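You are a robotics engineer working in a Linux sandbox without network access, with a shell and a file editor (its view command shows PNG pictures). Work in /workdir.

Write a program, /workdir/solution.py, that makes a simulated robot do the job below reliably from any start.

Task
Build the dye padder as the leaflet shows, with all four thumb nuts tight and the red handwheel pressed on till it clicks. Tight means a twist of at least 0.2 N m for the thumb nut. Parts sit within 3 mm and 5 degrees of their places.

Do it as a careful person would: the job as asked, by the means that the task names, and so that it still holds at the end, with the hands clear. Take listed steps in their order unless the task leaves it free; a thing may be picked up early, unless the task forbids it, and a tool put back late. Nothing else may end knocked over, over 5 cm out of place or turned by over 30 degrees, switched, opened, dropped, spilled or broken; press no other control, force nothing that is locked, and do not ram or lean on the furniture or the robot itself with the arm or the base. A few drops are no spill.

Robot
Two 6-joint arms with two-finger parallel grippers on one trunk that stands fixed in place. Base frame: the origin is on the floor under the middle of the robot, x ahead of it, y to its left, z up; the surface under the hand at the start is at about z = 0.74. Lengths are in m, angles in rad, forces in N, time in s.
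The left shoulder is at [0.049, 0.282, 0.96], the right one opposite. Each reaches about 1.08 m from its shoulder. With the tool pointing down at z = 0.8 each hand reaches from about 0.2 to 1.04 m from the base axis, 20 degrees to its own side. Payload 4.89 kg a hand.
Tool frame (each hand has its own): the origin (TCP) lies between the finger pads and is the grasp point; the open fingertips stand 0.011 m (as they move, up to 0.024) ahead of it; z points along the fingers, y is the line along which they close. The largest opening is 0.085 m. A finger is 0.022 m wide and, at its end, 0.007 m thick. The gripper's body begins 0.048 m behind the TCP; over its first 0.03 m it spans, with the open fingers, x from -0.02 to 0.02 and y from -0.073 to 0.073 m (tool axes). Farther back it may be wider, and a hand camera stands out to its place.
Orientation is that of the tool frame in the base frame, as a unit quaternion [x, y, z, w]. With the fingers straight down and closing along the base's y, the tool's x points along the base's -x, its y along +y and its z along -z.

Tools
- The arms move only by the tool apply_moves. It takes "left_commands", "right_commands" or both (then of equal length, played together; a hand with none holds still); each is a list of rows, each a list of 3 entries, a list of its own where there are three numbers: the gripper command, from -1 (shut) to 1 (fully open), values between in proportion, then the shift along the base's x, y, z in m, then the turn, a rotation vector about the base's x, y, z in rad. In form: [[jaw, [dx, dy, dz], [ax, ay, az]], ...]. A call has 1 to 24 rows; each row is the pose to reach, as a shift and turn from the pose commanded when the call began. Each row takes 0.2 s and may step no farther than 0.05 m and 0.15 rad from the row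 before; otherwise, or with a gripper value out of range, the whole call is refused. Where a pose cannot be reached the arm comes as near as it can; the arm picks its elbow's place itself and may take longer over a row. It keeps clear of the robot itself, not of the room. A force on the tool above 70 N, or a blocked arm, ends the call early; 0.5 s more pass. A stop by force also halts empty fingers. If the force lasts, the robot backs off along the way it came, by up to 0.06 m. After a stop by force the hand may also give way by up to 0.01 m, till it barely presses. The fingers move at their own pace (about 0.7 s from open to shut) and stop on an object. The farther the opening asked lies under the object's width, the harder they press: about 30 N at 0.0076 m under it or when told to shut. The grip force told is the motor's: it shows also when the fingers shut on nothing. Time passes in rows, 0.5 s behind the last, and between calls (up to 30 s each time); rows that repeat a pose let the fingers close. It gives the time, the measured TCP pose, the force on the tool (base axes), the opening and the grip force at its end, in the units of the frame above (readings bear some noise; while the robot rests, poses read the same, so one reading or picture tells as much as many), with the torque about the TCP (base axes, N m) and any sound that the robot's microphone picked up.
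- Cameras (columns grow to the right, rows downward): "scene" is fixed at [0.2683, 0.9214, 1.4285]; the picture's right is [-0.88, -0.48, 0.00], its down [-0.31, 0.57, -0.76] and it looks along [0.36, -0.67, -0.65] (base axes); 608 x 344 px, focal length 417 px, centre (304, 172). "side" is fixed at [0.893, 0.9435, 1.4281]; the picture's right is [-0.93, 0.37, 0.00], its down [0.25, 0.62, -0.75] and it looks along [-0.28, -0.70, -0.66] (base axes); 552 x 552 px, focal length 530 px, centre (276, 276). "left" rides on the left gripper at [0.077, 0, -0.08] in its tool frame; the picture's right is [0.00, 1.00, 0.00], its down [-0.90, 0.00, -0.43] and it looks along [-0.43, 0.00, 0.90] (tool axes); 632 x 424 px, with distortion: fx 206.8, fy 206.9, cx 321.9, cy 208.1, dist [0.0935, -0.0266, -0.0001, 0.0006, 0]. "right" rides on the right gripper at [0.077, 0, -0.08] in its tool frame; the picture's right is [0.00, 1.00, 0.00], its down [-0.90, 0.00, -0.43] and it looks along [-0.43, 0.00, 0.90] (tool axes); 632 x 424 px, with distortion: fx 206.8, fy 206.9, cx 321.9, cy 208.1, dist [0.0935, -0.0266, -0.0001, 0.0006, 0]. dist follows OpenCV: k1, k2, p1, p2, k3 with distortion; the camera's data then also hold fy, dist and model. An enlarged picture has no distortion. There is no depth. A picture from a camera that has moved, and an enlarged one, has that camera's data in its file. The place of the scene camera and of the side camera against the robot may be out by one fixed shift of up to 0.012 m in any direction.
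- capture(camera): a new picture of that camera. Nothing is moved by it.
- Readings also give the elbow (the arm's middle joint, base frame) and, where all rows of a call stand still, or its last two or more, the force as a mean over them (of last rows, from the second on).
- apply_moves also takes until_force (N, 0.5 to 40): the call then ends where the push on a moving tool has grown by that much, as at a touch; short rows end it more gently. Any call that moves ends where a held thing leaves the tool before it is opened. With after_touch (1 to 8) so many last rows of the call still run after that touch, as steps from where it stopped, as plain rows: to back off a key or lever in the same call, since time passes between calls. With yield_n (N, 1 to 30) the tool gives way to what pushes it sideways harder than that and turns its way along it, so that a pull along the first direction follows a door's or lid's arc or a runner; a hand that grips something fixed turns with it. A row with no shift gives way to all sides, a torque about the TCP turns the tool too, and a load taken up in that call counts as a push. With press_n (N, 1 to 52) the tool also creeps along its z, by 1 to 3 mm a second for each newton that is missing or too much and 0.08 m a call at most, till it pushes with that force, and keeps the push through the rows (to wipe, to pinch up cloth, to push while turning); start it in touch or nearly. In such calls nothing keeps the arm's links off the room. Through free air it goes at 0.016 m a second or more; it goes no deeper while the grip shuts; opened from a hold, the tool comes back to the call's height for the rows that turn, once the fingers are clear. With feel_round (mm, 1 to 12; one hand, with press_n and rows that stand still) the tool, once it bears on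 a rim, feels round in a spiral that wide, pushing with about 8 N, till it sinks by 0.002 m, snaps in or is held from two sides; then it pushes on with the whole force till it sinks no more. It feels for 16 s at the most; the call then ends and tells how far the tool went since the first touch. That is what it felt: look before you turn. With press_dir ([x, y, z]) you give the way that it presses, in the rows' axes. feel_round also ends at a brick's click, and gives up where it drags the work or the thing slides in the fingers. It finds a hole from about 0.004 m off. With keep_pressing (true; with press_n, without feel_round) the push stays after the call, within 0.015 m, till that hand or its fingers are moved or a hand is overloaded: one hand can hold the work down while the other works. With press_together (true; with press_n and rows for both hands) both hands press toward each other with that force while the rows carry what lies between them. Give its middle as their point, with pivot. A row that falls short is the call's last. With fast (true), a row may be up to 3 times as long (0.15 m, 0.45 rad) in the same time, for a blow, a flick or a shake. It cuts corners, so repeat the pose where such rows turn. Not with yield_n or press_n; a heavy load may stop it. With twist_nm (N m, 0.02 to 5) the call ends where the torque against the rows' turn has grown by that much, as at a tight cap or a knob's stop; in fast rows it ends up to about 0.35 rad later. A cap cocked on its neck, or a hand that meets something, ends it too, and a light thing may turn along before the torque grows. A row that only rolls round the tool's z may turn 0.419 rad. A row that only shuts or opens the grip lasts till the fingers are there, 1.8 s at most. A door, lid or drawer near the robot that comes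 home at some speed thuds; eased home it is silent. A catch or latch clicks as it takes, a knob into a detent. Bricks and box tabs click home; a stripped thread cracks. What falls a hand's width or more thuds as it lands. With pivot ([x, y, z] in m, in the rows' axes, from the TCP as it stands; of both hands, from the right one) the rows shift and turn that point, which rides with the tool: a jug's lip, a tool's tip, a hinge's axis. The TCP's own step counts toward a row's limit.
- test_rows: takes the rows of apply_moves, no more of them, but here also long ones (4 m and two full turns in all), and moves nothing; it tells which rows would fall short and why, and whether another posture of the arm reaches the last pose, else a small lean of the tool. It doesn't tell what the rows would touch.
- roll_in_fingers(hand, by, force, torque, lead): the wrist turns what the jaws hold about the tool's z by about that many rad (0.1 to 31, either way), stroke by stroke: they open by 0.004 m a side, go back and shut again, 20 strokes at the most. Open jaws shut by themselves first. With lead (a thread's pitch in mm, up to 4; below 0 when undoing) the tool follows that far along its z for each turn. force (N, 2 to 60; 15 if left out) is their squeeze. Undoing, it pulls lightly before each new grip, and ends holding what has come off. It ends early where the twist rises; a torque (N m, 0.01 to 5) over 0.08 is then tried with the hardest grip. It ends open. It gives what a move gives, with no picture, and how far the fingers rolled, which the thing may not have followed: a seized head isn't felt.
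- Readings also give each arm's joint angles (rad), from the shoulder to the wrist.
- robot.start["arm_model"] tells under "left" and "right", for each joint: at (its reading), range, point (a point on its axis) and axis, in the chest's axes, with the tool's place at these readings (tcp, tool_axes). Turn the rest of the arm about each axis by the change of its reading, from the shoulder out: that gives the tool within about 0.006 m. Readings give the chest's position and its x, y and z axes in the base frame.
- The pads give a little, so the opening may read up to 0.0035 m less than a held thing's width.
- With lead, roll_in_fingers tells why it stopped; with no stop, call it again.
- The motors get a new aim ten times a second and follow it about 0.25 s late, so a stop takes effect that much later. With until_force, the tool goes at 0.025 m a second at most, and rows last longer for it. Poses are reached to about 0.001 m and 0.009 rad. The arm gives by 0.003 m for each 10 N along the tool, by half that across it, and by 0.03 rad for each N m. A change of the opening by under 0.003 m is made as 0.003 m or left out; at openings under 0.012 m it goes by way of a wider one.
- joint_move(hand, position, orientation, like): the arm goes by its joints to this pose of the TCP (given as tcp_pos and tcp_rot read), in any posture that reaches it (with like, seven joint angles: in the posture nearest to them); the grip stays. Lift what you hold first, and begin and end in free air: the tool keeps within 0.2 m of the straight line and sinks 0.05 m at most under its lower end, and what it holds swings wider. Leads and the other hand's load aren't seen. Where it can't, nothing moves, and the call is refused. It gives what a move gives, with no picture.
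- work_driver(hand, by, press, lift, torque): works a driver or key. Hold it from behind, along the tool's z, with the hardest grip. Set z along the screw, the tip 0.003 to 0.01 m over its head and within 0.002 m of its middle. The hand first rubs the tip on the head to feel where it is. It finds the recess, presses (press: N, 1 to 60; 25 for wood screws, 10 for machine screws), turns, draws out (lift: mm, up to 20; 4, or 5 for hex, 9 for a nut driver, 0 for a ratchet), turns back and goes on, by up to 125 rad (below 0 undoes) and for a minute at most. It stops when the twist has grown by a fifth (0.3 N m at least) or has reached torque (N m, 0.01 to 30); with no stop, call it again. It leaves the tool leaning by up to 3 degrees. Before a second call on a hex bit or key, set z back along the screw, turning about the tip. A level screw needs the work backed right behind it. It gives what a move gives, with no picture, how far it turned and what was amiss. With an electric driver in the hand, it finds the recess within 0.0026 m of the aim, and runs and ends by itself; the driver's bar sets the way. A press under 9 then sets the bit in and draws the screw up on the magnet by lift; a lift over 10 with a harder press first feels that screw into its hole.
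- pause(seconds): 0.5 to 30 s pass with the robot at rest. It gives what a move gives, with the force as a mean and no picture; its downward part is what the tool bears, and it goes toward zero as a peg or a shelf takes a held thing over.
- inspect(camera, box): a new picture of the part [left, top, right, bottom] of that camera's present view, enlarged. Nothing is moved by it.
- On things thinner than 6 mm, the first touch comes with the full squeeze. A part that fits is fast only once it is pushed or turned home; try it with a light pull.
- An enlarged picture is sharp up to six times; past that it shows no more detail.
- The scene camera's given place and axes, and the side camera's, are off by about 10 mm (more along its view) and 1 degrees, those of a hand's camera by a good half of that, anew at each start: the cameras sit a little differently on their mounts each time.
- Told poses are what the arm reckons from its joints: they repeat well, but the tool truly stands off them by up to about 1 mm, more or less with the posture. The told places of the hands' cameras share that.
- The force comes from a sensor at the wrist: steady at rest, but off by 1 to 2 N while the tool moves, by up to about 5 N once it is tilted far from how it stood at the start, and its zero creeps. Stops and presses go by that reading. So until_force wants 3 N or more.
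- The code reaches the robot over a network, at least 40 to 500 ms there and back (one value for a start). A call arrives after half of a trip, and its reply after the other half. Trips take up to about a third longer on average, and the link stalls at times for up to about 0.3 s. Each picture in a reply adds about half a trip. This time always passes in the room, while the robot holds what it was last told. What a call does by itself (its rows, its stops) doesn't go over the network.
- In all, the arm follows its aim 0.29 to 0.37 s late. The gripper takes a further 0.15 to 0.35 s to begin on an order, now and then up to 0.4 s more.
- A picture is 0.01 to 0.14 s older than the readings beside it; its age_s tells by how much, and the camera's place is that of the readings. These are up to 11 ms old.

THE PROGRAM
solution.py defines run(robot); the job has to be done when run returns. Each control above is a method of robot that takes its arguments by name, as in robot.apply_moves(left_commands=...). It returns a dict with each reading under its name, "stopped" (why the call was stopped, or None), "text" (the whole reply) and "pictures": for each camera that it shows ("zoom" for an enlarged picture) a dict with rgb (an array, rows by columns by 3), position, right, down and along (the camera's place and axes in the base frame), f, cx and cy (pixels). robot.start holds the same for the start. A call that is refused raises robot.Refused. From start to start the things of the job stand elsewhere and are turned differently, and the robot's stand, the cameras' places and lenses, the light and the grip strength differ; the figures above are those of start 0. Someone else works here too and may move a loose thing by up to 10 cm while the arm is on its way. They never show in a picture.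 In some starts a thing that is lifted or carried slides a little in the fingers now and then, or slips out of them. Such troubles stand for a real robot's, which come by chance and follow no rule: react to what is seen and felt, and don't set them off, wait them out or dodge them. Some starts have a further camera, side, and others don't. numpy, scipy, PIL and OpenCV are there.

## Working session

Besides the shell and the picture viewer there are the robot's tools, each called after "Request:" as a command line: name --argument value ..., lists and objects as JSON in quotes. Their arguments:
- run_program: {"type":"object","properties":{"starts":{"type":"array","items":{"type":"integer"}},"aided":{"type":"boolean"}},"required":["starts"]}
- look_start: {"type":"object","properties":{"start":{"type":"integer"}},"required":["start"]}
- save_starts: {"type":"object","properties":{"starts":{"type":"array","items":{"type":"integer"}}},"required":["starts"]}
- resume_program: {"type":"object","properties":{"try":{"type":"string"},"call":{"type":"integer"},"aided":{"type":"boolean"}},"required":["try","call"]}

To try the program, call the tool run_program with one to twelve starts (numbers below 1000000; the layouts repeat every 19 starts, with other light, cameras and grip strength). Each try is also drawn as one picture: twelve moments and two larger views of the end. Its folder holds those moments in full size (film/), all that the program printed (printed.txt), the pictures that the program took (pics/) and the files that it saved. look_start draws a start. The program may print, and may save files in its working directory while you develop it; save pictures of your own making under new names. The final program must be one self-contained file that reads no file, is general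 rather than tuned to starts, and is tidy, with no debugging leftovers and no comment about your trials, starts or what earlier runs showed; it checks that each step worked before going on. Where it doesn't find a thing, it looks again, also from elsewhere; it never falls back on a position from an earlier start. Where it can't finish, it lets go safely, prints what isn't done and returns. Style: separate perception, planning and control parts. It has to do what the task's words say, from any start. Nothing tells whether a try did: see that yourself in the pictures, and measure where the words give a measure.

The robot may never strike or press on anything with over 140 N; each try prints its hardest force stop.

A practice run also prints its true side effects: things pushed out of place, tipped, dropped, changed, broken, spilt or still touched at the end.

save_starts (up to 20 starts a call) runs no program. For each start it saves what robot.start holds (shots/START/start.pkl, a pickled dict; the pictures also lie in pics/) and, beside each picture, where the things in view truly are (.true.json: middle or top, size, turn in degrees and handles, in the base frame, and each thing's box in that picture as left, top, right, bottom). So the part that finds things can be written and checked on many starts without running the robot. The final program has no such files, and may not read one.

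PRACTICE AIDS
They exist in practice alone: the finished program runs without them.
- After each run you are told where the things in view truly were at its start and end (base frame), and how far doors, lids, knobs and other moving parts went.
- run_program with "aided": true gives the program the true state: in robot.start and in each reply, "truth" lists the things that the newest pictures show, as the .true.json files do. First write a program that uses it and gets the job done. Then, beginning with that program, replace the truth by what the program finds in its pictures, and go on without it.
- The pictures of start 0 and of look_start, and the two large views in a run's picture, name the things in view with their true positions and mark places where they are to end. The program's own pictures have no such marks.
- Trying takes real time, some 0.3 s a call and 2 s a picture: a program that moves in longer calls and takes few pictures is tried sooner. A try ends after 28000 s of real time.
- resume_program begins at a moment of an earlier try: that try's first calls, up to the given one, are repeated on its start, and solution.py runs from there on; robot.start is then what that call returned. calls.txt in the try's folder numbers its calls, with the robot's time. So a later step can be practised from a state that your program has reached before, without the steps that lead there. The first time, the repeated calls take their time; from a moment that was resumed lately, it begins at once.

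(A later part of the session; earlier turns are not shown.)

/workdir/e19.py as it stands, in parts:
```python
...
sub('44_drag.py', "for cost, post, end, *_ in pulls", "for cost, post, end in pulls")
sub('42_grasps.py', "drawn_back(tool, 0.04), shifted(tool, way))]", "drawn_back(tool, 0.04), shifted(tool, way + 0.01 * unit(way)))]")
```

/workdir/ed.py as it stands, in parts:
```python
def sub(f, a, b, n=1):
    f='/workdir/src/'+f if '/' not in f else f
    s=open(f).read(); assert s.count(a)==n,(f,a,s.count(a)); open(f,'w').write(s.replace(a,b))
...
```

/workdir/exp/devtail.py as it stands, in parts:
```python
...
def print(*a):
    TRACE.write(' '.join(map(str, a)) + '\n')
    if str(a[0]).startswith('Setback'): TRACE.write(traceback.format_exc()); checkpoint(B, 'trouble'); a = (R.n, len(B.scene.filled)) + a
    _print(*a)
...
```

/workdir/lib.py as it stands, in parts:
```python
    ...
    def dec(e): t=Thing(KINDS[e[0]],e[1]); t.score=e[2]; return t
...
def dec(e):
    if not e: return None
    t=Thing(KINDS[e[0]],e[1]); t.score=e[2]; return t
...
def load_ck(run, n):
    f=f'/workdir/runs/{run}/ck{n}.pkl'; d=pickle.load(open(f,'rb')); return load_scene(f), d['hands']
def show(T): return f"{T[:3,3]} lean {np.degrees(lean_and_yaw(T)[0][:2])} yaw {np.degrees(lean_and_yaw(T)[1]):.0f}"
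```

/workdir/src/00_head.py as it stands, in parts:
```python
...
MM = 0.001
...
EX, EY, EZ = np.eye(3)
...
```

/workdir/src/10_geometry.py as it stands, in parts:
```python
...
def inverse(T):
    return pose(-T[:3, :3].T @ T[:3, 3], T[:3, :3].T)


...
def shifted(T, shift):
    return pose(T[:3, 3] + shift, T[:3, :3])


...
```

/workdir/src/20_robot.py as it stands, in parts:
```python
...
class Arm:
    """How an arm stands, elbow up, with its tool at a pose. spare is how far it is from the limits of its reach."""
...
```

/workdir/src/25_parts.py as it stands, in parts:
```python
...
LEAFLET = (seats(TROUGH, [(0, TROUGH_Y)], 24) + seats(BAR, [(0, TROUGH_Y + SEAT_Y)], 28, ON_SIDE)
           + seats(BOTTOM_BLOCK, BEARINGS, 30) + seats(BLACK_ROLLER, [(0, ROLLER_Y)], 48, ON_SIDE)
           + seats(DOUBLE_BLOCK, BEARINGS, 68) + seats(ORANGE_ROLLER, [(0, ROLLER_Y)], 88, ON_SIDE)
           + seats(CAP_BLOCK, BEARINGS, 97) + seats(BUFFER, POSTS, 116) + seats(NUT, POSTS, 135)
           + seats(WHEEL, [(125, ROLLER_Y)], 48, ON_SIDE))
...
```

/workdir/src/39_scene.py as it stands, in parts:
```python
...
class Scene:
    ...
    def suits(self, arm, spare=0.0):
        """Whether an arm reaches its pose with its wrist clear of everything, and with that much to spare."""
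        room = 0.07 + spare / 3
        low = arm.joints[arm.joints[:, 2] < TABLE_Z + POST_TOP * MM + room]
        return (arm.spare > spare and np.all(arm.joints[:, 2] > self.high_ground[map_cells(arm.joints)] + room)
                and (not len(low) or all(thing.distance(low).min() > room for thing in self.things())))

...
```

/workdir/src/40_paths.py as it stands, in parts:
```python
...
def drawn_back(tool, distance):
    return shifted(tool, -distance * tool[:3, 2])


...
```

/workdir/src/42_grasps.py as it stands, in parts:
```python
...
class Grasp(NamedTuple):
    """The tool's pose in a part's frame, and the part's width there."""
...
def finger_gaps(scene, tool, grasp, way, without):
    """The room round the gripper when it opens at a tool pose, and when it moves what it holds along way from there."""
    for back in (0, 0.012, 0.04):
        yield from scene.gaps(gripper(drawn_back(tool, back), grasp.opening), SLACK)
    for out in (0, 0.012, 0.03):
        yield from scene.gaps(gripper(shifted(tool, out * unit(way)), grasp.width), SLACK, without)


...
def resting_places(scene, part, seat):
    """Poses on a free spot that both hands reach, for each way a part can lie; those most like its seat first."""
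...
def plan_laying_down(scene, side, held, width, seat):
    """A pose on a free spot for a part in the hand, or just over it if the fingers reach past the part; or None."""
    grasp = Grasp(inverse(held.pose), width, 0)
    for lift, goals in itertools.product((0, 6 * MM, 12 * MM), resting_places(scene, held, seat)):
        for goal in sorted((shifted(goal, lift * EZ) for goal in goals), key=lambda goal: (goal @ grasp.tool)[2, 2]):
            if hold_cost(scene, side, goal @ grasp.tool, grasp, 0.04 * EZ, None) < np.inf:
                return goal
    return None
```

```bash
cd /workdir && cat src/60_job.py
```

```text
# ---------------------------------------------------------------------------------------------
# The job
# ---------------------------------------------------------------------------------------------

# Views of the bare table for finding a camera's mount: offset of the spot looked at, yaw, distance, slant.
MOUNT_VIEWS = [((0, 0.06), 0, 0.32, 0.43), ((0, -0.06), 0, 0.32, 0.43), ((0.03, 0), 0, 0.29, 0),
               ((0, 0.05), 1.2, 0.3, 0), ((0, -0.03), 1.5, 0.27, 0.7), ((0, 0), 0, 0.3, 0.85),
               ((0, 0.04), -1.4, 0.27, 0.5), ((0, -0.05), -1.4, 0.3, 0)]
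# The parts of a hand camera's view that are enlarged for that and for the survey, in pixels.
MOUNT_BOX, SURVEY_BOX = (166, 50, 476, 258), (148, 0, 496, 232)
# The survey: the camera's x and lean for each row of pictures, its y for each hand, and shifts for further looks.
SURVEY_ROWS = [(0.37, 0.0), (0.56, 0.0), (0.68, 0.3)]
SURVEY_SPANS = {1: np.linspace(0.8, 0.2, 7), -1: np.linspace(-0.4, 0.1, 6)}
VIEW_OFFSETS = np.array([(0, 0, 0), (0.03, 0.04, -0.03), (0.01, -0.04, 0.01)])
# Turns that free a part which catches on the posts, and how far from its seat a part may be let go of or fastened.
TWISTS = (0.022, -0.022, 0)
SHORT_OF_HOME = {BUFFER: 0.028, NUT: 0.011, WHEEL: 0.008}
SOFT_GRIP, NUT_OPENING, NUT_TO_TCP = 1.9 * MM, 38 * MM, 17 * MM


class Builder:
    """Looks at the table and builds the padder, step by step as the leaflet shows."""

    def __init__(self, robot):
        self.scene, self.side, self.failed_side = Scene(), 1, None
        self.hands = {side: Hand(robot, name) for name, side in SIDES.items()}
        self.mishaps = (Trouble, robot.Refused, ValueError)
        self.begun = self.fastened = False

    # Moving about

    def travel(self, hand, goal):
        plan = plan_carry if hand.held else plan_travel
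        hand.move(*plan(self.scene, hand.side, hand.tool, goal, hand.opening, hand.held))

    def park(self, hand):
        rest = tool_pose((0.31, 0.68 * hand.side, 1.1), 0.6 * hand.side)
        if np.linalg.norm(difference(hand.tool, rest)) > 0.02:
            self.travel(hand, rest)

    def use(self, side):
        """The hand on that side, with the other one out of its way."""
        self.park(self.hands[-side])
        self.side = side
        return self.hands[side]

    def hand_for(self, thing):
        """The hand that reaches a thing more easily; if in doubt, the one in use, unless it has just failed."""
        def ease(side):
            spare = min(Arm(side, tool_pose(thing.position)).spare, 0.13)
            return spare + 0.02 * (side == self.side) - 0.08 * (side == self.failed_side)

        return self.use(max(self.hands, key=ease))

    # Looking

    def calibrate(self, hand, offset):
        middle, pictures = np.array([0.44, 0.08 + 0.3 * hand.side, TABLE_Z]) + offset * [1, 1, 0], []
        for (ahead, aside), yaw, distance, slant in MOUNT_VIEWS:
            tool = tool_pose((0, 0, 0), hand.side * yaw) @ pose(axes=rot(slant * EY))
            camera = tool @ CAMERA_MOUNT
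            hand.move(shifted(tool, middle + [ahead, hand.side * aside, 0] - distance * camera[:3, 2] - camera[:3, 3]))
            pictures.append(hand.inspect(MOUNT_BOX))
        hand.white = np.median([np.median(picture.rgb, axis=(0, 1)) for picture in pictures], axis=0)
        hand.mount = find_mount(pictures, middle)

    def survey(self, offset):
        """Looks over the whole table, from places that are shifted by offset."""
        rows = []
        for side, span in SURVEY_SPANS.items():
            hand = self.use(side)
            hand.release(FULL_OPENING)
            for row, (x, lean) in enumerate(SURVEY_ROWS):
                tool = tool_pose(offset, 0, -lean * EY)
                tools = [shifted(tool, [x, y, 1.14] - tool[:3, :3] @ CAMERA_MOUNT[:3, 3]) for y in span]
                rows.append(self.tour(hand, tools[::-1] if row % 2 else tools, lambda: hand.inspect(SURVEY_BOX)))
        self.scene.read(rows)

    def tour(self, hand, tools, take_picture):
        """Pictures from those of the tool poses that the arm gets to."""
        pictures = []
        for tool in tools:
            with contextlib.suppress(OutOfReach):
                self.travel(hand, tool)
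                pictures.append(take_picture())
        return pictures

    def look_closely(self, hand, points):
        if not hand.held:
            hand.release(FULL_OPENING)
        return self.tour(hand, plan_views(self.scene, hand.side, points, hand.held), lambda: hand.look(points, 0.015))

    def locate(self, hand, part):
        """Brings a loose part's pose up to date."""
        found = refind(self.scene, part, self.look_closely(hand, part.hull()))
        if not found:
            raise Trouble(f"the {part.kind.name} is no longer where it was seen")
        part.pose, part.score = found.pose, found.score

    def locate_base(self, hand, pictures, reaches=(6, 3, 1.5, 1)):
        """Brings the base's pose up to date. Tells whether the pictures show it well enough for that."""
        carried = [Thing(hand.held.kind, picture.tool @ hand.held.pose) for picture in pictures if hand.held]
        found = refit_base(self.scene, pictures, carried, reaches)
        if found:
            self.scene.base.pose = found.pose
        return bool(found)

    def seek_base(self, hand):
        pictures = self.look_closely(hand, self.scene.base.hull())
        if not self.locate_base(hand, pictures, (20, 16, 16, 10, 10, 6, 6, 3, 1.5, 1)):
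            raise Trouble("the base is no longer where it was seen")

    def track_held(self, hand, screens=(), shifts=(0,)):
        """Brings the pose of the part in the fingers up to date, as it may have slid or turned. Returns the fit."""
        picture = hand.look(hand.carried().hull(), 0.012)
        found = refit_held(hand.carried(), picture, screens, shifts)
        if found.score < 0.7 and found.seen > 0.3:
            picture = hand.look(hand.carried().hull(), 0.025)
            far = search_held(hand.carried(), picture, screens)
            found = far if far.score > found.score + 0.05 else found
        if found.score > (SURE_SCORE if screens else GOOD_SCORE):
            hand.held.pose = inverse(hand.tool) @ found.pose
        return found

    def locate_held(self, hand):
        if self.track_held(hand).score < GOOD_SCORE:
            raise Trouble(f"the {hand.held.kind.name} does not sit in the fingers as it should")

    def examine(self, seat):
        """The part that is in a seat or on its way there; None if there is none."""
        seated, shape = self.scene.seated(seat), seat.kind.shape
        hand = self.hand_for(seated)
        farthest = (entry(self.scene, seat), 6 * MM / shape.radius) if len(shape.holes.centres) else (0.015 * EZ, 0)
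        for way, tilt in ((0 * EZ, 0), farthest):
            pictures = self.look_closely(hand, np.r_[seated.hull(), seated.hull() + way])
            part = find_seated(self.scene, seat, way, pictures, tilt)
            if part:
                return part
        return None

    # Handling

    def draw_base(self):
        """Draws the base by a post to where both hands reach all of it."""
        for _ in range(5):
            pull = plan_pull(self.scene)
            if not pull:
                return
            hand = self.use(pull[0])
            self.seek_base(hand)
            side, tools = plan_pull(self.scene) or pull
            hand = self.use(side)
            hand.set_jaws(0.024)
            self.travel(hand, drawn_back(tools[0], 0.07))
            if hand.feel(tools[0], 4 * MM):
                hand.move(drawn_back(hand.tool, 0.05))
                raise Trouble("the fingers met something on their way to a post")
            hand.set_jaws(0)
            grip = inverse(self.scene.base.pose) @ tools[0]
            with contextlib.suppress(Trouble):
                hand.follow(tools[1:])
            self.scene.base.pose = tools[nearest(tools, hand.tool)] @ inverse(grip)
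            hand.set_jaws(0.024)
            hand.move(drawn_back(hand.tool, 0.07))
            self.seek_base(hand)

    def take_hold(self, hand, part, transfer):
        grasp = transfer.grasp
        hand.set_jaws(grasp.opening)
        self.travel(hand, drawn_back(transfer.pick, 0.04))
        if hand.feel(transfer.pick, 3 * MM):
            if np.linalg.norm(difference(hand.tool, transfer.pick)[:3]) > 2 * MM:
                hand.move(drawn_back(transfer.pick, 0.04))
                raise Trouble(f"the fingers met something on their way to the {part.kind.name}")
            hand.move(drawn_back(hand.tool, 1.5 * MM))
        grips = hand.close(grasp.width - SOFT_GRIP if part.kind is BUFFER else 0)
        if not grips or abs(hand.opening - grasp.width + MM) > 3 * MM:
            hand.set_jaws(grasp.opening)
            hand.move(drawn_back(transfer.pick, 0.04))
            raise Trouble(f"the fingers did not close on the {part.kind.name}")
        self.scene.loose.remove(part)
        hand.held = Thing(part.kind, inverse(grasp.tool))

    def pick(self, hand, part, transfer):
        self.take_hold(hand, part, transfer)
        hand.move(shifted(hand.tool, 0.04 * EZ), step=0.01)

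    def let_go(self, hand, way):
        hand.release(max(hand.opening + 2 * SLACK, 0.014))
        hand.move(shifted(hand.tool, way), step=0.02)

    def set_down(self, hand, goal):
        """Lays the part in the hand on the table, and returns it."""
        self.travel(hand, shifted(goal, 0.04 * EZ) @ inverse(hand.held.pose))
        with contextlib.suppress(Trouble):
            self.locate_held(hand)
        tool = goal @ inverse(hand.held.pose)
        hand.move(shifted(tool, 0.04 * EZ))
        hand.feel(shifted(tool, 6 * MM * EZ), 4 * MM) or hand.feel(shifted(tool, -2 * MM * EZ), 1.5 * MM, 4)
        part = Thing(hand.held.kind, goal)
        self.let_go(hand, 0.04 * EZ)
        self.scene.loose.append(part)
        return part

    def align(self, hand, seat, goal):
        """Holds the part at the start of its way in; goal is in the base's frame."""
        def start(farther):
            way = entry(self.scene, seat)
            return shifted(self.scene.base.pose @ goal, way + farther * unit(way)) @ inverse(hand.held.pose)

        self.travel(hand, start(0.01))
        self.locate_held(hand)
        if not self.locate_base(hand, [hand.look(self.scene.base.hull(), 0.012)]):
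            self.seek_base(hand)
            self.travel(hand, start(0.01))
            self.locate_held(hand)
        for _ in range(3):
            if not can_insert(self.scene, hand.held, hand.opening, seat, self.scene.base.pose @ goal):
                raise Trouble(f"the {hand.held.kind.name} has slid too far in the fingers")
            step = difference(hand.tool, start(0.01))
            if np.linalg.norm(step[:3]) < 4 * MM and np.linalg.norm(step[3:]) < 0.06:
                break
            hand.move(start(0.01))
            self.locate_held(hand)
        hand.move(start(4 * MM))
        hand.tool = hand.reading
        hand.move(start(0))

    def straighten(self, hand, seat, goal):
        """Turns a part that has tipped in the fingers back about its leading end. Tells whether there was need."""
        part, out = hand.carried(), unit(entry(self.scene, seat))
        turn = turn_onto(part.pose[:3, :3] @ goal[:3, :3].T @ out, out)
        if np.linalg.norm(turn) < 0.1:
            return False
        if not can_insert(self.scene, hand.held, hand.opening, seat, goal):
            raise Trouble(f"the {seat.kind.name} has turned in the fingers")
        end = part.position + out * ((part.hull() - part.position) @ out).min()
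        hand.move(pose(end, rot(turn)) @ shifted(hand.tool, -end))
        return True

    def slide(self, hand, seat, goal, home):
        """Slides the part into its seat, feeling round where it catches. Tells whether it came that near to home."""
        way = entry(self.scene, seat)
        out, twists, width = unit(way), list(TWISTS), hand.opening

        def left():
            return (hand.carried().pose - goal)[:3, 3] @ out

        for _ in range(10):
            for end, step in ((np.linalg.norm(way) - 0.011, 1.5), (home + 5 * MM, 4.5), (home - 6 * MM, 1.5)):
                if end < left() and hand.feel(shifted(hand.tool, (end - left()) * out), step * MM, 6):
                    break
            if abs(hand.opening - width) > 5 * MM:
                raise Trouble(f"the {seat.kind.name} has turned in the fingers")
            if seat.kind is not BAR and (left() < home + 0.012 or seat.kind is BUFFER):
                self.track_held(hand, self.scene.things(), np.outer(range(-4, 13, 4), MM * out))
                if self.straighten(hand, seat, goal):
                    continue
            if left() < home:
                return seat.kind is not WHEEL or self.press(hand)
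            before, caught = left(), hand.tool
            hand.feel_round(-out, 2.5 * MM)
            if left() > before - 2 * MM and left() > home:
                if not twists:
                    break
                hand.move(shifted(caught, 2 * MM * out))
                hand.move(nudged(goal, np.r_[left() * out, twists.pop(0) * out]) @ inverse(hand.held.pose))
        return False

    def insert(self, hand, seat, goal):
        """Brings the part in the hand into its seat. One that will neither go in nor come out is let go of."""
        goal = inverse(self.scene.base.pose) @ goal
        for home in (2 * MM, 4 * MM):
            self.align(hand, seat, goal)
            way, start = entry(self.scene, seat), hand.tool
            try:
                if self.slide(hand, seat, self.scene.base.pose @ goal, SHORT_OF_HOME.get(seat.kind, home)):
                    return
                if hand.feel(shifted(hand.tool, (start - hand.tool)[:3, 3] + 0.01 * unit(way)), 4 * MM, 15):
                    raise Trouble(f"the {seat.kind.name} is stuck")
            except Trouble:
                self.let_go(hand, way)
                raise
        raise Trouble(f"the {seat.kind.name} does not go home")

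    def fetch(self, part, seat):
        """Picks up a part in a grasp that suits its seat, after laying it otherwise if need be.

        Returns the hand and the part's goal, or None if the part can't be gripped.
        """
        hand = self.hand_for(part)
        for _ in range(7):
            self.locate(hand, part)
            sides = (hand.side, -hand.side)
            mounting = plan_mounting(self.scene, sides, part, seat)
            transfer = mounting or plan_turning(self.scene, sides, part, seat)
            if not transfer:
                break
            if transfer.side != hand.side:
                hand = self.use(transfer.side)
                continue
            self.pick(hand, part, transfer)
            if mounting:
                return hand, transfer.goal
            part = self.set_down(hand, transfer.goal)
        return None

    def start_thread(self, hand):
        """Turns the nut in the fingers about its own axis, so that its thread takes."""
        nut, grip = hand.carried().position, hand.tool
        stroke = Arm(hand.side, grip).roll + 2.6
        turns = np.linspace(0, stroke, int(stroke / 0.135) + 2)[1:]
        with contextlib.suppress(OutOfReach):
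            hand.follow([pose(nut - turn / (2 * np.pi) * PITCH * EZ, rot(-turn * EZ)) @ shifted(grip, -nut)
                         for turn in turns], twist_nm=NUT_TORQUE / 2)

    def screw_down(self, hand, seat):
        """Turns the nut on a post, gripped squarely and deeply, till two runs of strokes in a row find it tight."""
        stops = [""]
        while len(stops) < 8 and not all(stops[-2:]):
            hand.release(NUT_OPENING)
            hand.tool = hand.reading
            hand.move(tool_pose(self.scene.seated(seat).position + NUT_TO_TCP * EZ, lean_and_yaw(hand.tool)[1]))
            stops.append(hand.screw(31))
        self.fastened = any("torque asked" in stop for stop in stops[-2:])

    def press(self, hand):
        """Pushes the handwheel along its shaft in short steps. Tells whether it clicked."""
        for _ in range(14):
            hand.play([shifted(hand.tool, -1.5 * MM * self.scene.base.pose[:3, 0])])
            self.fastened = "snap" in hand.heard or "click" in hand.heard
            if self.fastened:
                break
        return self.fastened

    def reach_over(self, seat, opening, height):
        """The hand that suits a seat on a post, brought over that post with its TCP at a height above the seat."""
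        seated = self.scene.seated(seat)
        hand = self.hand_for(seated)
        hand.release(opening)
        yaw = Arm(hand.side, tool_pose(seated.position)).heading
        self.travel(hand, tool_pose(seated.position + height * EZ, yaw))
        return hand

    def push_down(self, seat):
        """Pushes a buffer down its post with the fingertips, one on each side of the post."""
        way = entry(self.scene, seat) + 0.012 * EZ
        hand = self.reach_over(seat, 0.012, way[2] + 8 * MM + tip_ahead(0.012))
        over = hand.tool
        hand.feel(shifted(over, -way), 2 * MM, 10)
        hand.move(over)

    def screw_again(self, seat):
        """Tightens a nut that is on its post already."""
        way = entry(self.scene, seat) + 0.025 * EZ
        hand = self.reach_over(seat, NUT_OPENING, way[2] + NUT_TO_TCP)
        try:
            if hand.feel(shifted(hand.tool, -way), 3 * MM):
                raise Trouble("the fingers met something on their way to a thumb nut")
            self.screw_down(hand, seat)
        finally:
            self.let_go(hand, way)

    def press_again(self, seat, part):
        """Presses home a handwheel that is on its shaft already."""
        side = self.hand_for(part).side
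        transfer = plan_mounting(self.scene, (side, -side), part, seat)
        if not transfer:
            raise Trouble("the handwheel can't be gripped again")
        hand = self.use(transfer.side)
        self.take_hold(hand, part, transfer)
        try:
            self.press(hand)
        finally:
            self.let_go(hand, entry(self.scene, seat))

    def supply(self, kind):
        """The loose parts of a kind, best first. Where one is missing, it is sought on the padder."""
        parts = sorted((part for part in self.scene.loose if part.kind is kind), key=score_of)[::-1]
        if len(parts) >= sum(seat.kind is kind for seat in self.scene.empty_seats()):
            return parts
        pictures = [picture for side in (self.side, -self.side)
                    for picture in self.look_closely(self.use(side), self.scene.base.hull())]
        fallen = find_fallen(self.scene, kind, pictures)
        self.scene.loose += fallen
        return fallen + parts

    def bring(self, seat, parts):
        """Puts the first of the parts that can be gripped in the seat."""
        fetched = first(self.fetch(part, seat) for part in parts)
        if not fetched:
            raise Trouble(f"no {seat.kind.name} is to be had")
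        hand, goal = fetched
        hand.heard, self.begun, self.fastened = "", True, False
        self.insert(hand, seat, goal)
        try:
            if seat.kind is NUT:
                self.start_thread(hand)
                self.screw_down(hand, seat)
        finally:
            self.let_go(hand, entry(self.scene, seat))

    def mend(self, seat, part):
        """Deals with a part that is at its seat but not home."""
        straight = part.misfit(self.scene.seated(seat).pose)[1] < 0.15
        if straight and seat.kind in (BUFFER, NUT):
            return self.push_down(seat) if seat.kind is BUFFER else self.screw_again(seat)
        self.scene.loose.append(part)
        return self.press_again(seat, part) if straight and seat.kind is WHEEL else self.bring(seat, [part])

    def is_home(self, seat, part, limit):
        place, out = self.scene.seated(seat).pose, unit(entry(self.scene, seat))
        off, angle = part.position - place[:3, 3], part.misfit(place)[1]
        short, aside = off @ out, np.linalg.norm(np.cross(off, out))
        if seat.kind in (BUFFER, NUT, WHEEL):
            deep = short < 4.5 * MM if self.fastened or seat.kind is BUFFER else seat.kind is WHEEL and short < MM
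            return deep and aside < 4 * MM and angle < 0.12
        return aside < limit and angle < np.radians(5) and short < limit + 0.6 * MM

    def mount(self, seat):
        """Puts a part in its seat, unless one is there already, and sees to it that it sits as it should."""
        part = self.examine(seat) if self.begun else None
        if part:
            self.scene.loose = [other for other in self.scene.loose
                                if np.linalg.norm(other.middle() - part.middle()) > 0.01]
        else:
            self.bring(seat, self.supply(seat.kind))
            part = self.examine(seat)
        for limit in (2.2 * MM, 3 * MM, 3 * MM):
            if not part:
                break
            if self.is_home(seat, part, limit):
                self.scene.filled.append(seat)
                self.begun, self.fastened, self.failed_side = False, False, None
                return
            self.mend(seat, part)
            part = self.examine(seat)
        raise Trouble(f"the {seat.kind.name} does not sit in its place")

    def empty_hands(self):
        for hand in self.hands.values():
            if hand.held:
                goal = plan_laying_down(self.scene, hand.side, hand.held, hand.opening, self.scene.empty_seats()[0])
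                if goal is None:
                    raise Trouble(f"there is no place to lay the {hand.held.kind.name} down")
                self.set_down(hand, goal)
            elif hand.grips:
                self.let_go(hand, 0.04 * EZ)

    def work(self, offset):
        """Looks at everything anew and does the steps of the leaflet that are left."""
        self.empty_hands()
        for side, hand in self.hands.items():
            if hand.mount is CAMERA_MOUNT:
                self.calibrate(self.use(side), offset)
        self.survey(offset)
        self.draw_base()
        for seat in self.scene.empty_seats():
            self.mount(seat)

    def withdraw(self):
        with contextlib.suppress(*self.mishaps):
            self.empty_hands()
        for hand in self.hands.values():
            with contextlib.suppress(*self.mishaps):
                self.park(hand)

    def build(self):
        """Works till all is done or one step has failed too often. Returns the seats that are still empty."""
        setbacks = []
        while len(setbacks) < 24 and setbacks.count(len(self.scene.filled)) < 7:
            try:
                self.work(VIEW_OFFSETS[len(setbacks) % len(VIEW_OFFSETS)])
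                break
            except self.mishaps as mishap:
                print(f"Setback: {mishap}.")
                setbacks.append(len(self.scene.filled))
                self.failed_side = self.side
        self.withdraw()
        return self.scene.empty_seats()


def run(robot):
    left_over = Builder(robot).build()
    if left_over:
        print("Not done:", ", ".join(seat.kind.name for seat in left_over))
    else:
        print("The padder is built.")
```

```bash
cd /workdir && cat > t80.py <<'E'
from lib import *
sc,H=load_ck('030_start11',338); h=H[1]; held=dec(h['held'])
print(held.kind.name, show(held.pose), h['opening'])
grasp=Grasp(inverse(held.pose),h['opening'],0)
print(show(grasp.tool))
for goals in resting_places(sc,held,LEAFLET[1]):
    gs=sorted(goals,key=lambda g:(g@grasp.tool)[2,2])
    print(len(gs))
    for g in gs[:6]:
        for lift in (0,.006,.012,.02):
            tool=shifted(g,lift*EZ)@grasp.tool
            arms=[Arm(1,e) for e in (tool,drawn_back(tool,.04),shifted(tool,.05*EZ))]
            print(lift,show(tool),[sc.suits(a,.012) for a in arms], np.array(list(finger_gaps(sc,tool,grasp,.04*EZ,None)))*1000)
E
python t80.py 2>&1 | cut -c1-260 | head -60; grep -n "def gaps" -B3 -A25 src/39_scene.py
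```

```text
dip bar [ 0.01 -0.    0.01] lean [  0.16 -98.76] yaw 0 0.0115
[ 0.01  0.   -0.01] lean [-0.01 98.76] yaw 0
288
0 [ 0.47 -0.03  0.75] lean [ 0.01 -8.76] yaw -180 [True, True, True] [-11.01   4.     4.     4.     4.     4.     4.     4.     4.     4.     4.     4.     4.     4.     4.     4.     4.     4.     4.     4.     4.     4.     0.85   4.     4.     4.     4.    
   4.     4.     4.     4.     4.     4.     4.     4.     4.     4.     4.     4.     4.     4.     4.     4.    28.52   4.     4.     4.     4.     4.     4.     4.     4.     4.     4.     4.
   4.     4.     4.     4.     4.     4.     4.     4.     4.     4.   -11.18   4.     4.     4.     4.     4.     4.     4.     4.     4.     4.     4.     4.     4.     4.     4.     4.     4.
   4.     4.     4.     4.     0.82   4.     4.     4.     4.     4.     4.     4.     4.     4.     4.     4.     4.     4.     4.     4.     4.     4.     4.     4.     4.     4.    18.82   4.
   4.     4.     4.     4.     4.     4.     4.     4.     4.     4.     4.     4.     4.     4.     4.     4.     4.     4.     4.     4.  ]
0.006 [ 0.47 -0.03  0.76] lean [ 0.01 -8.76] yaw -180 [True, True, True] [-5.01  4.    4.    4.    4.    4.    4.    4.    4.    4.    4.    4.    4.    4.    4.    4.    4.    4.    4.    4.    4.    4.    6.85  4.    4.    4.    4.    4.    4.    4.    4.   
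  4.    4.    4.    4.    4.    4.    4.    4.    4.    4.    4.   34.52  4.    4.    4.    4.    4.    4.    4.    4.    4.    4.    4.    4.    4.    4.    4.    4.    4.    4.    4.    4.    4.
 -5.18  4.    4.    4.    4.    4.    4.    4.    4.    4.    4.    4.    4.    4.    4.    4.    4.    4.    4.    4.    4.    4.    6.82  4.    4.    4.    4.    4.    4.    4.    4.    4.    4.
  4.    4.    4.    4.    4.    4.    4.    4.    4.    4.    4.   24.82  4.    4.    4.    4.    4.    4.    4.    4.    4.    4.    4.    4.    4.    4.    4.    4.    4.    4.    4.    4.    4.  ]
0.012 [ 0.47 -0.03  0.77] lean [ 0.01 -8.76] yaw -180 [True, True, True] [ 0.99  4.    4.    4.    4.    4.    4.    4.    4.    4.    4.    4.    4.    4.    4.    4.    4.    4.    4.    4.    4.    4.   12.85  4.    4.    4.    4.    4.    4.    4.    4.   
  4.    4.    4.    4.    4.    4.    4.    4.    4.    4.    4.   40.52  4.    4.    4.    4.    4.    4.    4.    4.    4.    4.    4.    4.    4.    4.    4.    4.    4.    4.    4.    4.    4.
  0.82  4.    4.    4.    4.    4.    4.    4.    4.    4.    4.    4.    4.    4.    4.    4.    4.    4.    4.    4.    4.    4.   12.82  4.    4.    4.    4.    4.    4.    4.    4.    4.    4.
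  4.    4.    4.    4.    4.    4.    4.    4.    4.    4.    4.   30.82  4.    4.    4.    4.    4.    4.    4.    4.    4.    4.    4.    4.    4.    4.    4.    4.    4.    4.    4.    4.    4.  ]
0.02 [ 0.47 -0.03  0.77] lean [ 0.01 -8.76] yaw -180 [True, True, True] [ 8.99  4.    4.    4.    4.    4.    4.    4.    4.    4.    4.    4.    4.    4.    4.    4.    4.    4.    4.    4.    4.    4.   20.85  4.    4.    4.    4.    4.    4.    4.    4.    
  4.    4.    4.    4.    4.    4.    4.    4.    4.    4.    4.   48.52  4.    4.    4.    4.    4.    4.    4.    4.    4.    4.    4.    4.    4.    4.    4.    4.    4.    4.    4.    4.    4.
  8.82  4.    4.    4.    4.    4.    4.    4.    4.    4.    4.    4.    4.    4.    4.    4.    4.    4.    4.    4.    4.    4.   20.82  4.    4.    4.    4.    4.    4.    4.    4.    4.    4.
  4.    4.    4.    4.    4.    4.    4.    4.    4.    4.    4.   38.82  4.    4.    4.    4.    4.    4.    4.    4.    4.    4.    4.    4.    4.    4.    4.    4.    4.    4.    4.    4.    4.  ]
0 [ 0.5  -0.03  0.75] lean [-0.01  8.76] yaw 0 [True, True, True] [-11.01   4.     4.     4.     4.     4.     4.     4.     4.     4.     4.     4.     4.     4.     4.     4.     4.     4.     4.     4.     4.     4.     0.85   4.     4.     4.     4.     4.
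   4.     4.     4.     4.     4.     4.     4.     4.     4.     4.     4.     4.     4.     4.     4.     4.    28.52   4.     4.     4.     4.     4.     4.     4.     4.     4.     4.     4.
   4.     4.     4.     4.     4.     4.     4.     4.     4.     4.   -11.18   4.     4.     4.     4.     4.     4.     4.     4.     4.     4.     4.     4.     4.     4.     4.     4.     4.
   4.     4.     4.     4.     0.82   4.     4.     4.     4.     4.     4.     4.     4.     4.     4.     4.     4.     4.     4.     4.     4.     4.     4.     4.     4.     4.    18.82   4.
   4.     4.     4.     4.     4.     4.     4.     4.     4.     4.     4.     4.     4.     4.     4.     4.     4.     4.     4.     4.  ]
0.006 [ 0.5  -0.03  0.76] lean [-0.01  8.76] yaw 0 [True, True, True] [-5.01  4.    4.    4.    4.    4.    4.    4.    4.    4.    4.    4.    4.    4.    4.    4.    4.    4.    4.    4.    4.    4.    6.85  4.    4.    4.    4.    4.    4.    4.    4.    4.
  4.    4.    4.    4.    4.    4.    4.    4.    4.    4.    4.   34.52  4.    4.    4.    4.    4.    4.    4.    4.    4.    4.    4.    4.    4.    4.    4.    4.    4.    4.    4.    4.    4.
 -5.18  4.    4.    4.    4.    4.    4.    4.    4.    4.    4.    4.    4.    4.    4.    4.    4.    4.    4.    4.    4.    4.    6.82  4.    4.    4.    4.    4.    4.    4.    4.    4.    4.
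  4.    4.    4.    4.    4.    4.    4.    4.    4.    4.    4.   24.82  4.    4.    4.    4.    4.    4.    4.    4.    4.    4.    4.    4.    4.    4.    4.    4.    4.    4.    4.    4.    4.  ]
0.012 [ 0.5  -0.03  0.77] lean [-0.01  8.76] yaw 0 [True, True, True] [ 0.99  4.    4.    4.    4.    4.    4.    4.    4.    4.    4.    4.    4.    4.    4.    4.    4.    4.    4.    4.    4.    4.   12.85  4.    4.    4.    4.    4.    4.    4.    4.    4.
  4.    4.    4.    4.    4.    4.    4.    4.    4.    4.    4.   40.52  4.    4.    4.    4.    4.    4.    4.    4.    4.    4.    4.    4.    4.    4.    4.    4.    4.    4.    4.    4.    4.
  0.82  4.    4.    4.    4.    4.    4.    4.    4.    4.    4.    4.    4.    4.    4.    4.    4.    4.    4.    4.    4.    4.   12.82  4.    4.    4.    4.    4.    4.    4.    4.    4.    4.
  4.    4.    4.    4.    4.    4.    4.    4.    4.    4.    4.   30.82  4.    4.    4.    4.    4.    4.    4.    4.    4.    4.    4.    4.    4.    4.    4.    4.    4.    4.    4.    4.    4.  ]
0.02 [ 0.5  -0.03  0.77] lean [-0.01  8.76] yaw 0 [True, True, True] [ 8.99  4.    4.    4.    4.    4.    4.    4.    4.    4.    4.    4.    4.    4.    4.    4.    4.    4.    4.    4.    4.    4.   20.85  4.    4.    4.    4.    4.    4.    4.    4.    4. 
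  4.    4.    4.    4.    4.    4.    4.    4.    4.    4.    4.   48.52  4.    4.    4.    4.    4.    4.    4.    4.    4.    4.    4.    4.    4.    4.    4.    4.    4.    4.    4.    4.    4.
  8.82  4.    4.    4.    4.    4.    4.    4.    4.    4.    4.    4.    4.    4.    4.    4.    4.    4.    4.    4.    4.    4.   20.82  4.    4.    4.    4.    4.    4.    4.    4.    4.    4.
  4.    4.    4.    4.    4.    4.    4.    4.    4.    4.    4.   38.82  4.    4.    4.    4.    4.    4.    4.    4.    4.    4.    4.    4.    4.    4.    4.    4.    4.    4.    4.    4.    4.  ]
0 [ 0.47 -0.03  0.75] lean [ 4.39 -7.58] yaw -150 [True, True, True] [-11.01   4.     4.     4.     4.     4.     4.     4.     4.     4.     4.     4.     4.     4.     4.     4.     4.     4.     4.     4.     4.     4.     0.85   4.     4.     4.     4.    
   4.     4.     4.     4.     4.     4.     4.     4.     4.     4.     4.     4.     4.     4.     4.     4.    28.52   4.     4.     4.     4.     4.     4.     4.     4.     4.     4.     4.
   4.     4.     4.     4.     4.     4.     4.     4.     4.     4.   -11.18   4.     4.     4.     4.     4.     4.     4.     4.     4.     4.     4.     4.     4.     4.     4.     4.     4.
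   4.     4.     4.     4.     0.82   4.     4.     4.     4.     4.     4.     4.     4.     4.     4.     4.     4.     4.     4.     4.     4.     4.     4.     4.     4.     4.    18.82   4.
   4.     4.     4.     4.     4.     4.     4.     4.     4.     4.     4.     4.     4.     4.     4.     4.     4.     4.     4.     4.  ]
0.006 [ 0.47 -0.03  0.76] lean [ 4.39 -7.58] yaw -150 [True, True, True] [-5.01  4.    4.    4.    4.    4.    4.    4.    4.    4.    4.    4.    4.    4.    4.    4.    4.    4.    4.    4.    4.    4.    6.85  4.    4.    4.    4.    4.    4.    4.    4.   
  4.    4.    4.    4.    4.    4.    4.    4.    4.    4.    4.   34.52  4.    4.    4.    4.    4.    4.    4.    4.    4.    4.    4.    4.    4.    4.    4.    4.    4.    4.    4.    4.    4.
 -5.18  4.    4.    4.    4.    4.    4.    4.    4.    4.    4.    4.    4.    4.    4.    4.    4.    4.    4.    4.    4.    4.    6.82  4.    4.    4.    4.    4.    4.    4.    4.    4.    4.
  4.    4.    4.    4.    4.    4.    4.    4.    4.    4.    4.   24.82  4.    4.    4.    4.    4.    4.    4.    4.    4.    4.    4.    4.    4.    4.    4.    4.    4.    4.    4.    4.    4.  ]
0.012 [ 0.47 -0.03  0.77] lean [ 4.39 -7.58] yaw -150 [True, True, True] [ 0.99  4.    4.    4.    4.    4.    4.    4.    4.    4.    4.    4.    4.    4.    4.    4.    4.    4.    4.    4.    4.    4.   12.85  4.    4.    4.    4.    4.    4.    4.    4.   
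  4.    4.    4.    4.    4.    4.    4.    4.    4.    4.    4.   40.52  4.    4.    4.    4.    4.    4.    4.    4.    4.    4.    4.    4.    4.    4.    4.    4.    4.    4.    4.    4.    4.
  0.82  4.    4.    4.    4.    4.    4.    4.    4.    4.    4.    4.    4.    4.    4.    4.    4.    4.    4.    4.    4.    4.   12.82  4.    4.    4.    4.    4.    4.    4.    4.    4.    4.
  4.    4.    4.    4.    4.    4.    4.    4.    4.    4.    4.   30.82  4.    4.    4.    4.    4.    4.    4.    4.    4.    4.    4.    4.    4.    4.    4.    4.    4.    4.    4.    4.    4.  ]
0.02 [ 0.47 -0.03  0.77] lean [ 4.39 -7.58] yaw -150 [True, True, True] [ 8.99  4.    4.    4.    4.    4.    4.    4.    4.    4.    4.    4.    4.    4.    4.    4.    4.    4.    4.    4.    4.    4.   20.85  4.    4.    4.    4.    4.    4.    4.    4.    
  4.    4.    4.    4.    4.    4.    4.    4.    4.    4.    4.   48.52  4.    4.    4.    4.    4.    4.    4.    4.    4.    4.    4.    4.    4.    4.    4.    4.    4.    4.    4.    4.    4.
  8.82  4.    4.    4.    4.    4.    4.    4.    4.    4.    4.    4.    4.    4.    4.    4.    4.    4.    4.    4.    4.    4.   20.82  4.    4.    4.    4.    4.    4.    4.    4.    4.    4.
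  4.    4.    4.    4.    4.    4.    4.    4.    4.    4.    4.   38.82  4.    4.    4.    4.    4.    4.    4.    4.    4.    4.    4.    4.    4.    4.    4.    4.    4.    4.    4.    4.    4.  ]
0 [ 0.5  -0.02  0.75] lean [-4.39  7.58] yaw 30 [True, True, True] [-11.01   4.     4.     4.     4.     4.     4.     4.     4.     4.     4.     4.     4.     4.     4.     4.     4.     4.     4.     4.     4.     4.     0.85   4.     4.     4.     4.     4
   4.     4.     4.     4.     4.     4.     4.     4.     4.     4.     4.     4.     4.     4.     4.     4.    28.52   4.     4.     4.     4.     4.     4.     4.     4.     4.     4.     4.
   4.     4.     4.     4.     4.     4.     4.     4.     4.     4.   -11.18   4.     4.     4.     4.     4.     4.     4.     4.     4.     4.     4.     4.     4.     4.     4.     4.     4.
   4.     4.     4.     4.     0.82   4.     4.     4.     4.     4.     4.     4.     4.     4.     4.     4.     4.     4.     4.     4.     4.     4.     4.     4.     4.     4.    18.82   4.
   4.     4.     4.     4.     4.     4.     4.     4.     4.     4.     4.     4.     4.     4.     4.     4.     4.     4.     4.     4.  ]
0.006 [ 0.5  -0.02  0.76] lean [-4.39  7.58] yaw 30 [True, True, True] [-5.01  4.    4.    4.    4.    4.    4.    4.    4.    4.    4.    4.    4.    4.    4.    4.    4.    4.    4.    4.    4.    4.    6.85  4.    4.    4.    4.    4.    4.    4.    4.    4
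114-        self.ground = np.maximum(highest_around(rest, 3 * MM), highest_around(leaflet, 10 * MM))
115-        self.high_ground = highest_around(self.ground, 0.05)
116-
117:    def gaps(self, body, enough, without=None):
118-        """The distances, up to enough, from a moving body to the ground and to each thing."""
119-        points = body.hull()
120-        yield (points[:, 2] - self.ground[map_cells(points)]).min()
121-        for thing in self.things(without):
122-            yield body.gap(thing, enough)
123-
124-    def suits(self, arm, spare=0.0):
125-        """Whether an arm reaches its pose with its wrist clear of everything, and with that much to spare."""
126-        room = 0.07 + spare / 3
127-        low = arm.joints[arm.joints[:, 2] < TABLE_Z + POST_TOP * MM + room]
128-        return (arm.spare > spare and np.all(arm.joints[:, 2] > self.high_ground[map_cells(arm.joints)] + room)
129-                and (not len(low) or all(thing.distance(low).min() > room for thing in self.things())))
130-
131-    def room(self, things):
132-        """For each map cell: how far it is from those things, from what has no model and from the table's edge."""
133-        free = self.table & (self.ground < TABLE_Z + 4 * MM) & ~footprint(things)
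134-        return cv2.distanceTransform(free.astype(np.uint8), cv2.DIST_L2, 5) * MAP_CELL
```

```bash
cd /workdir && python - <<'E'
from ed import *
sub('42_grasps.py' if False else 'src/42_grasps.py', "itertools.product((0, 6 * MM, 12 * MM), resting_places(scene, held, seat))", "itertools.product(np.arange(0, 25, 4) * MM, resting_places(scene, held, seat))")
E
cat ed.py; grep -n "for lift" src/42_grasps.py
cat > t81.py <<'E'
from lib import *
sc,H=load_ck('030_start11',338); h=H[1]; held=dec(h['held'])
t=time.time(); g=plan_laying_down(sc,1,held,h['opening'],LEAFLET[1]); print(g if g is None else show(g), time.time()-t)
E
python t81.py
```

```text
def sub(f, a, b, n=1):
    f='/workdir/src/'+f if '/' not in f else f
    s=open(f).read(); assert s.count(a)==n,(f,a,s.count(a)); open(f,'w').write(s.replace(a,b))
def cut(f, a, b, new):
    f='/workdir/src/'+f if '/' not in f else f
    s=open(f).read(); i=s.index(a); j=s.index(b,i) if b else len(s); open(f,'w').write(s[:i]+new+s[j:])
158:    for lift, goals in itertools.product(np.arange(0, 25, 4) * MM, resting_places(scene, held, seat)):
[ 0.48 -0.03  0.76] lean [  0. -90.] yaw -180 0.772071123123169
```

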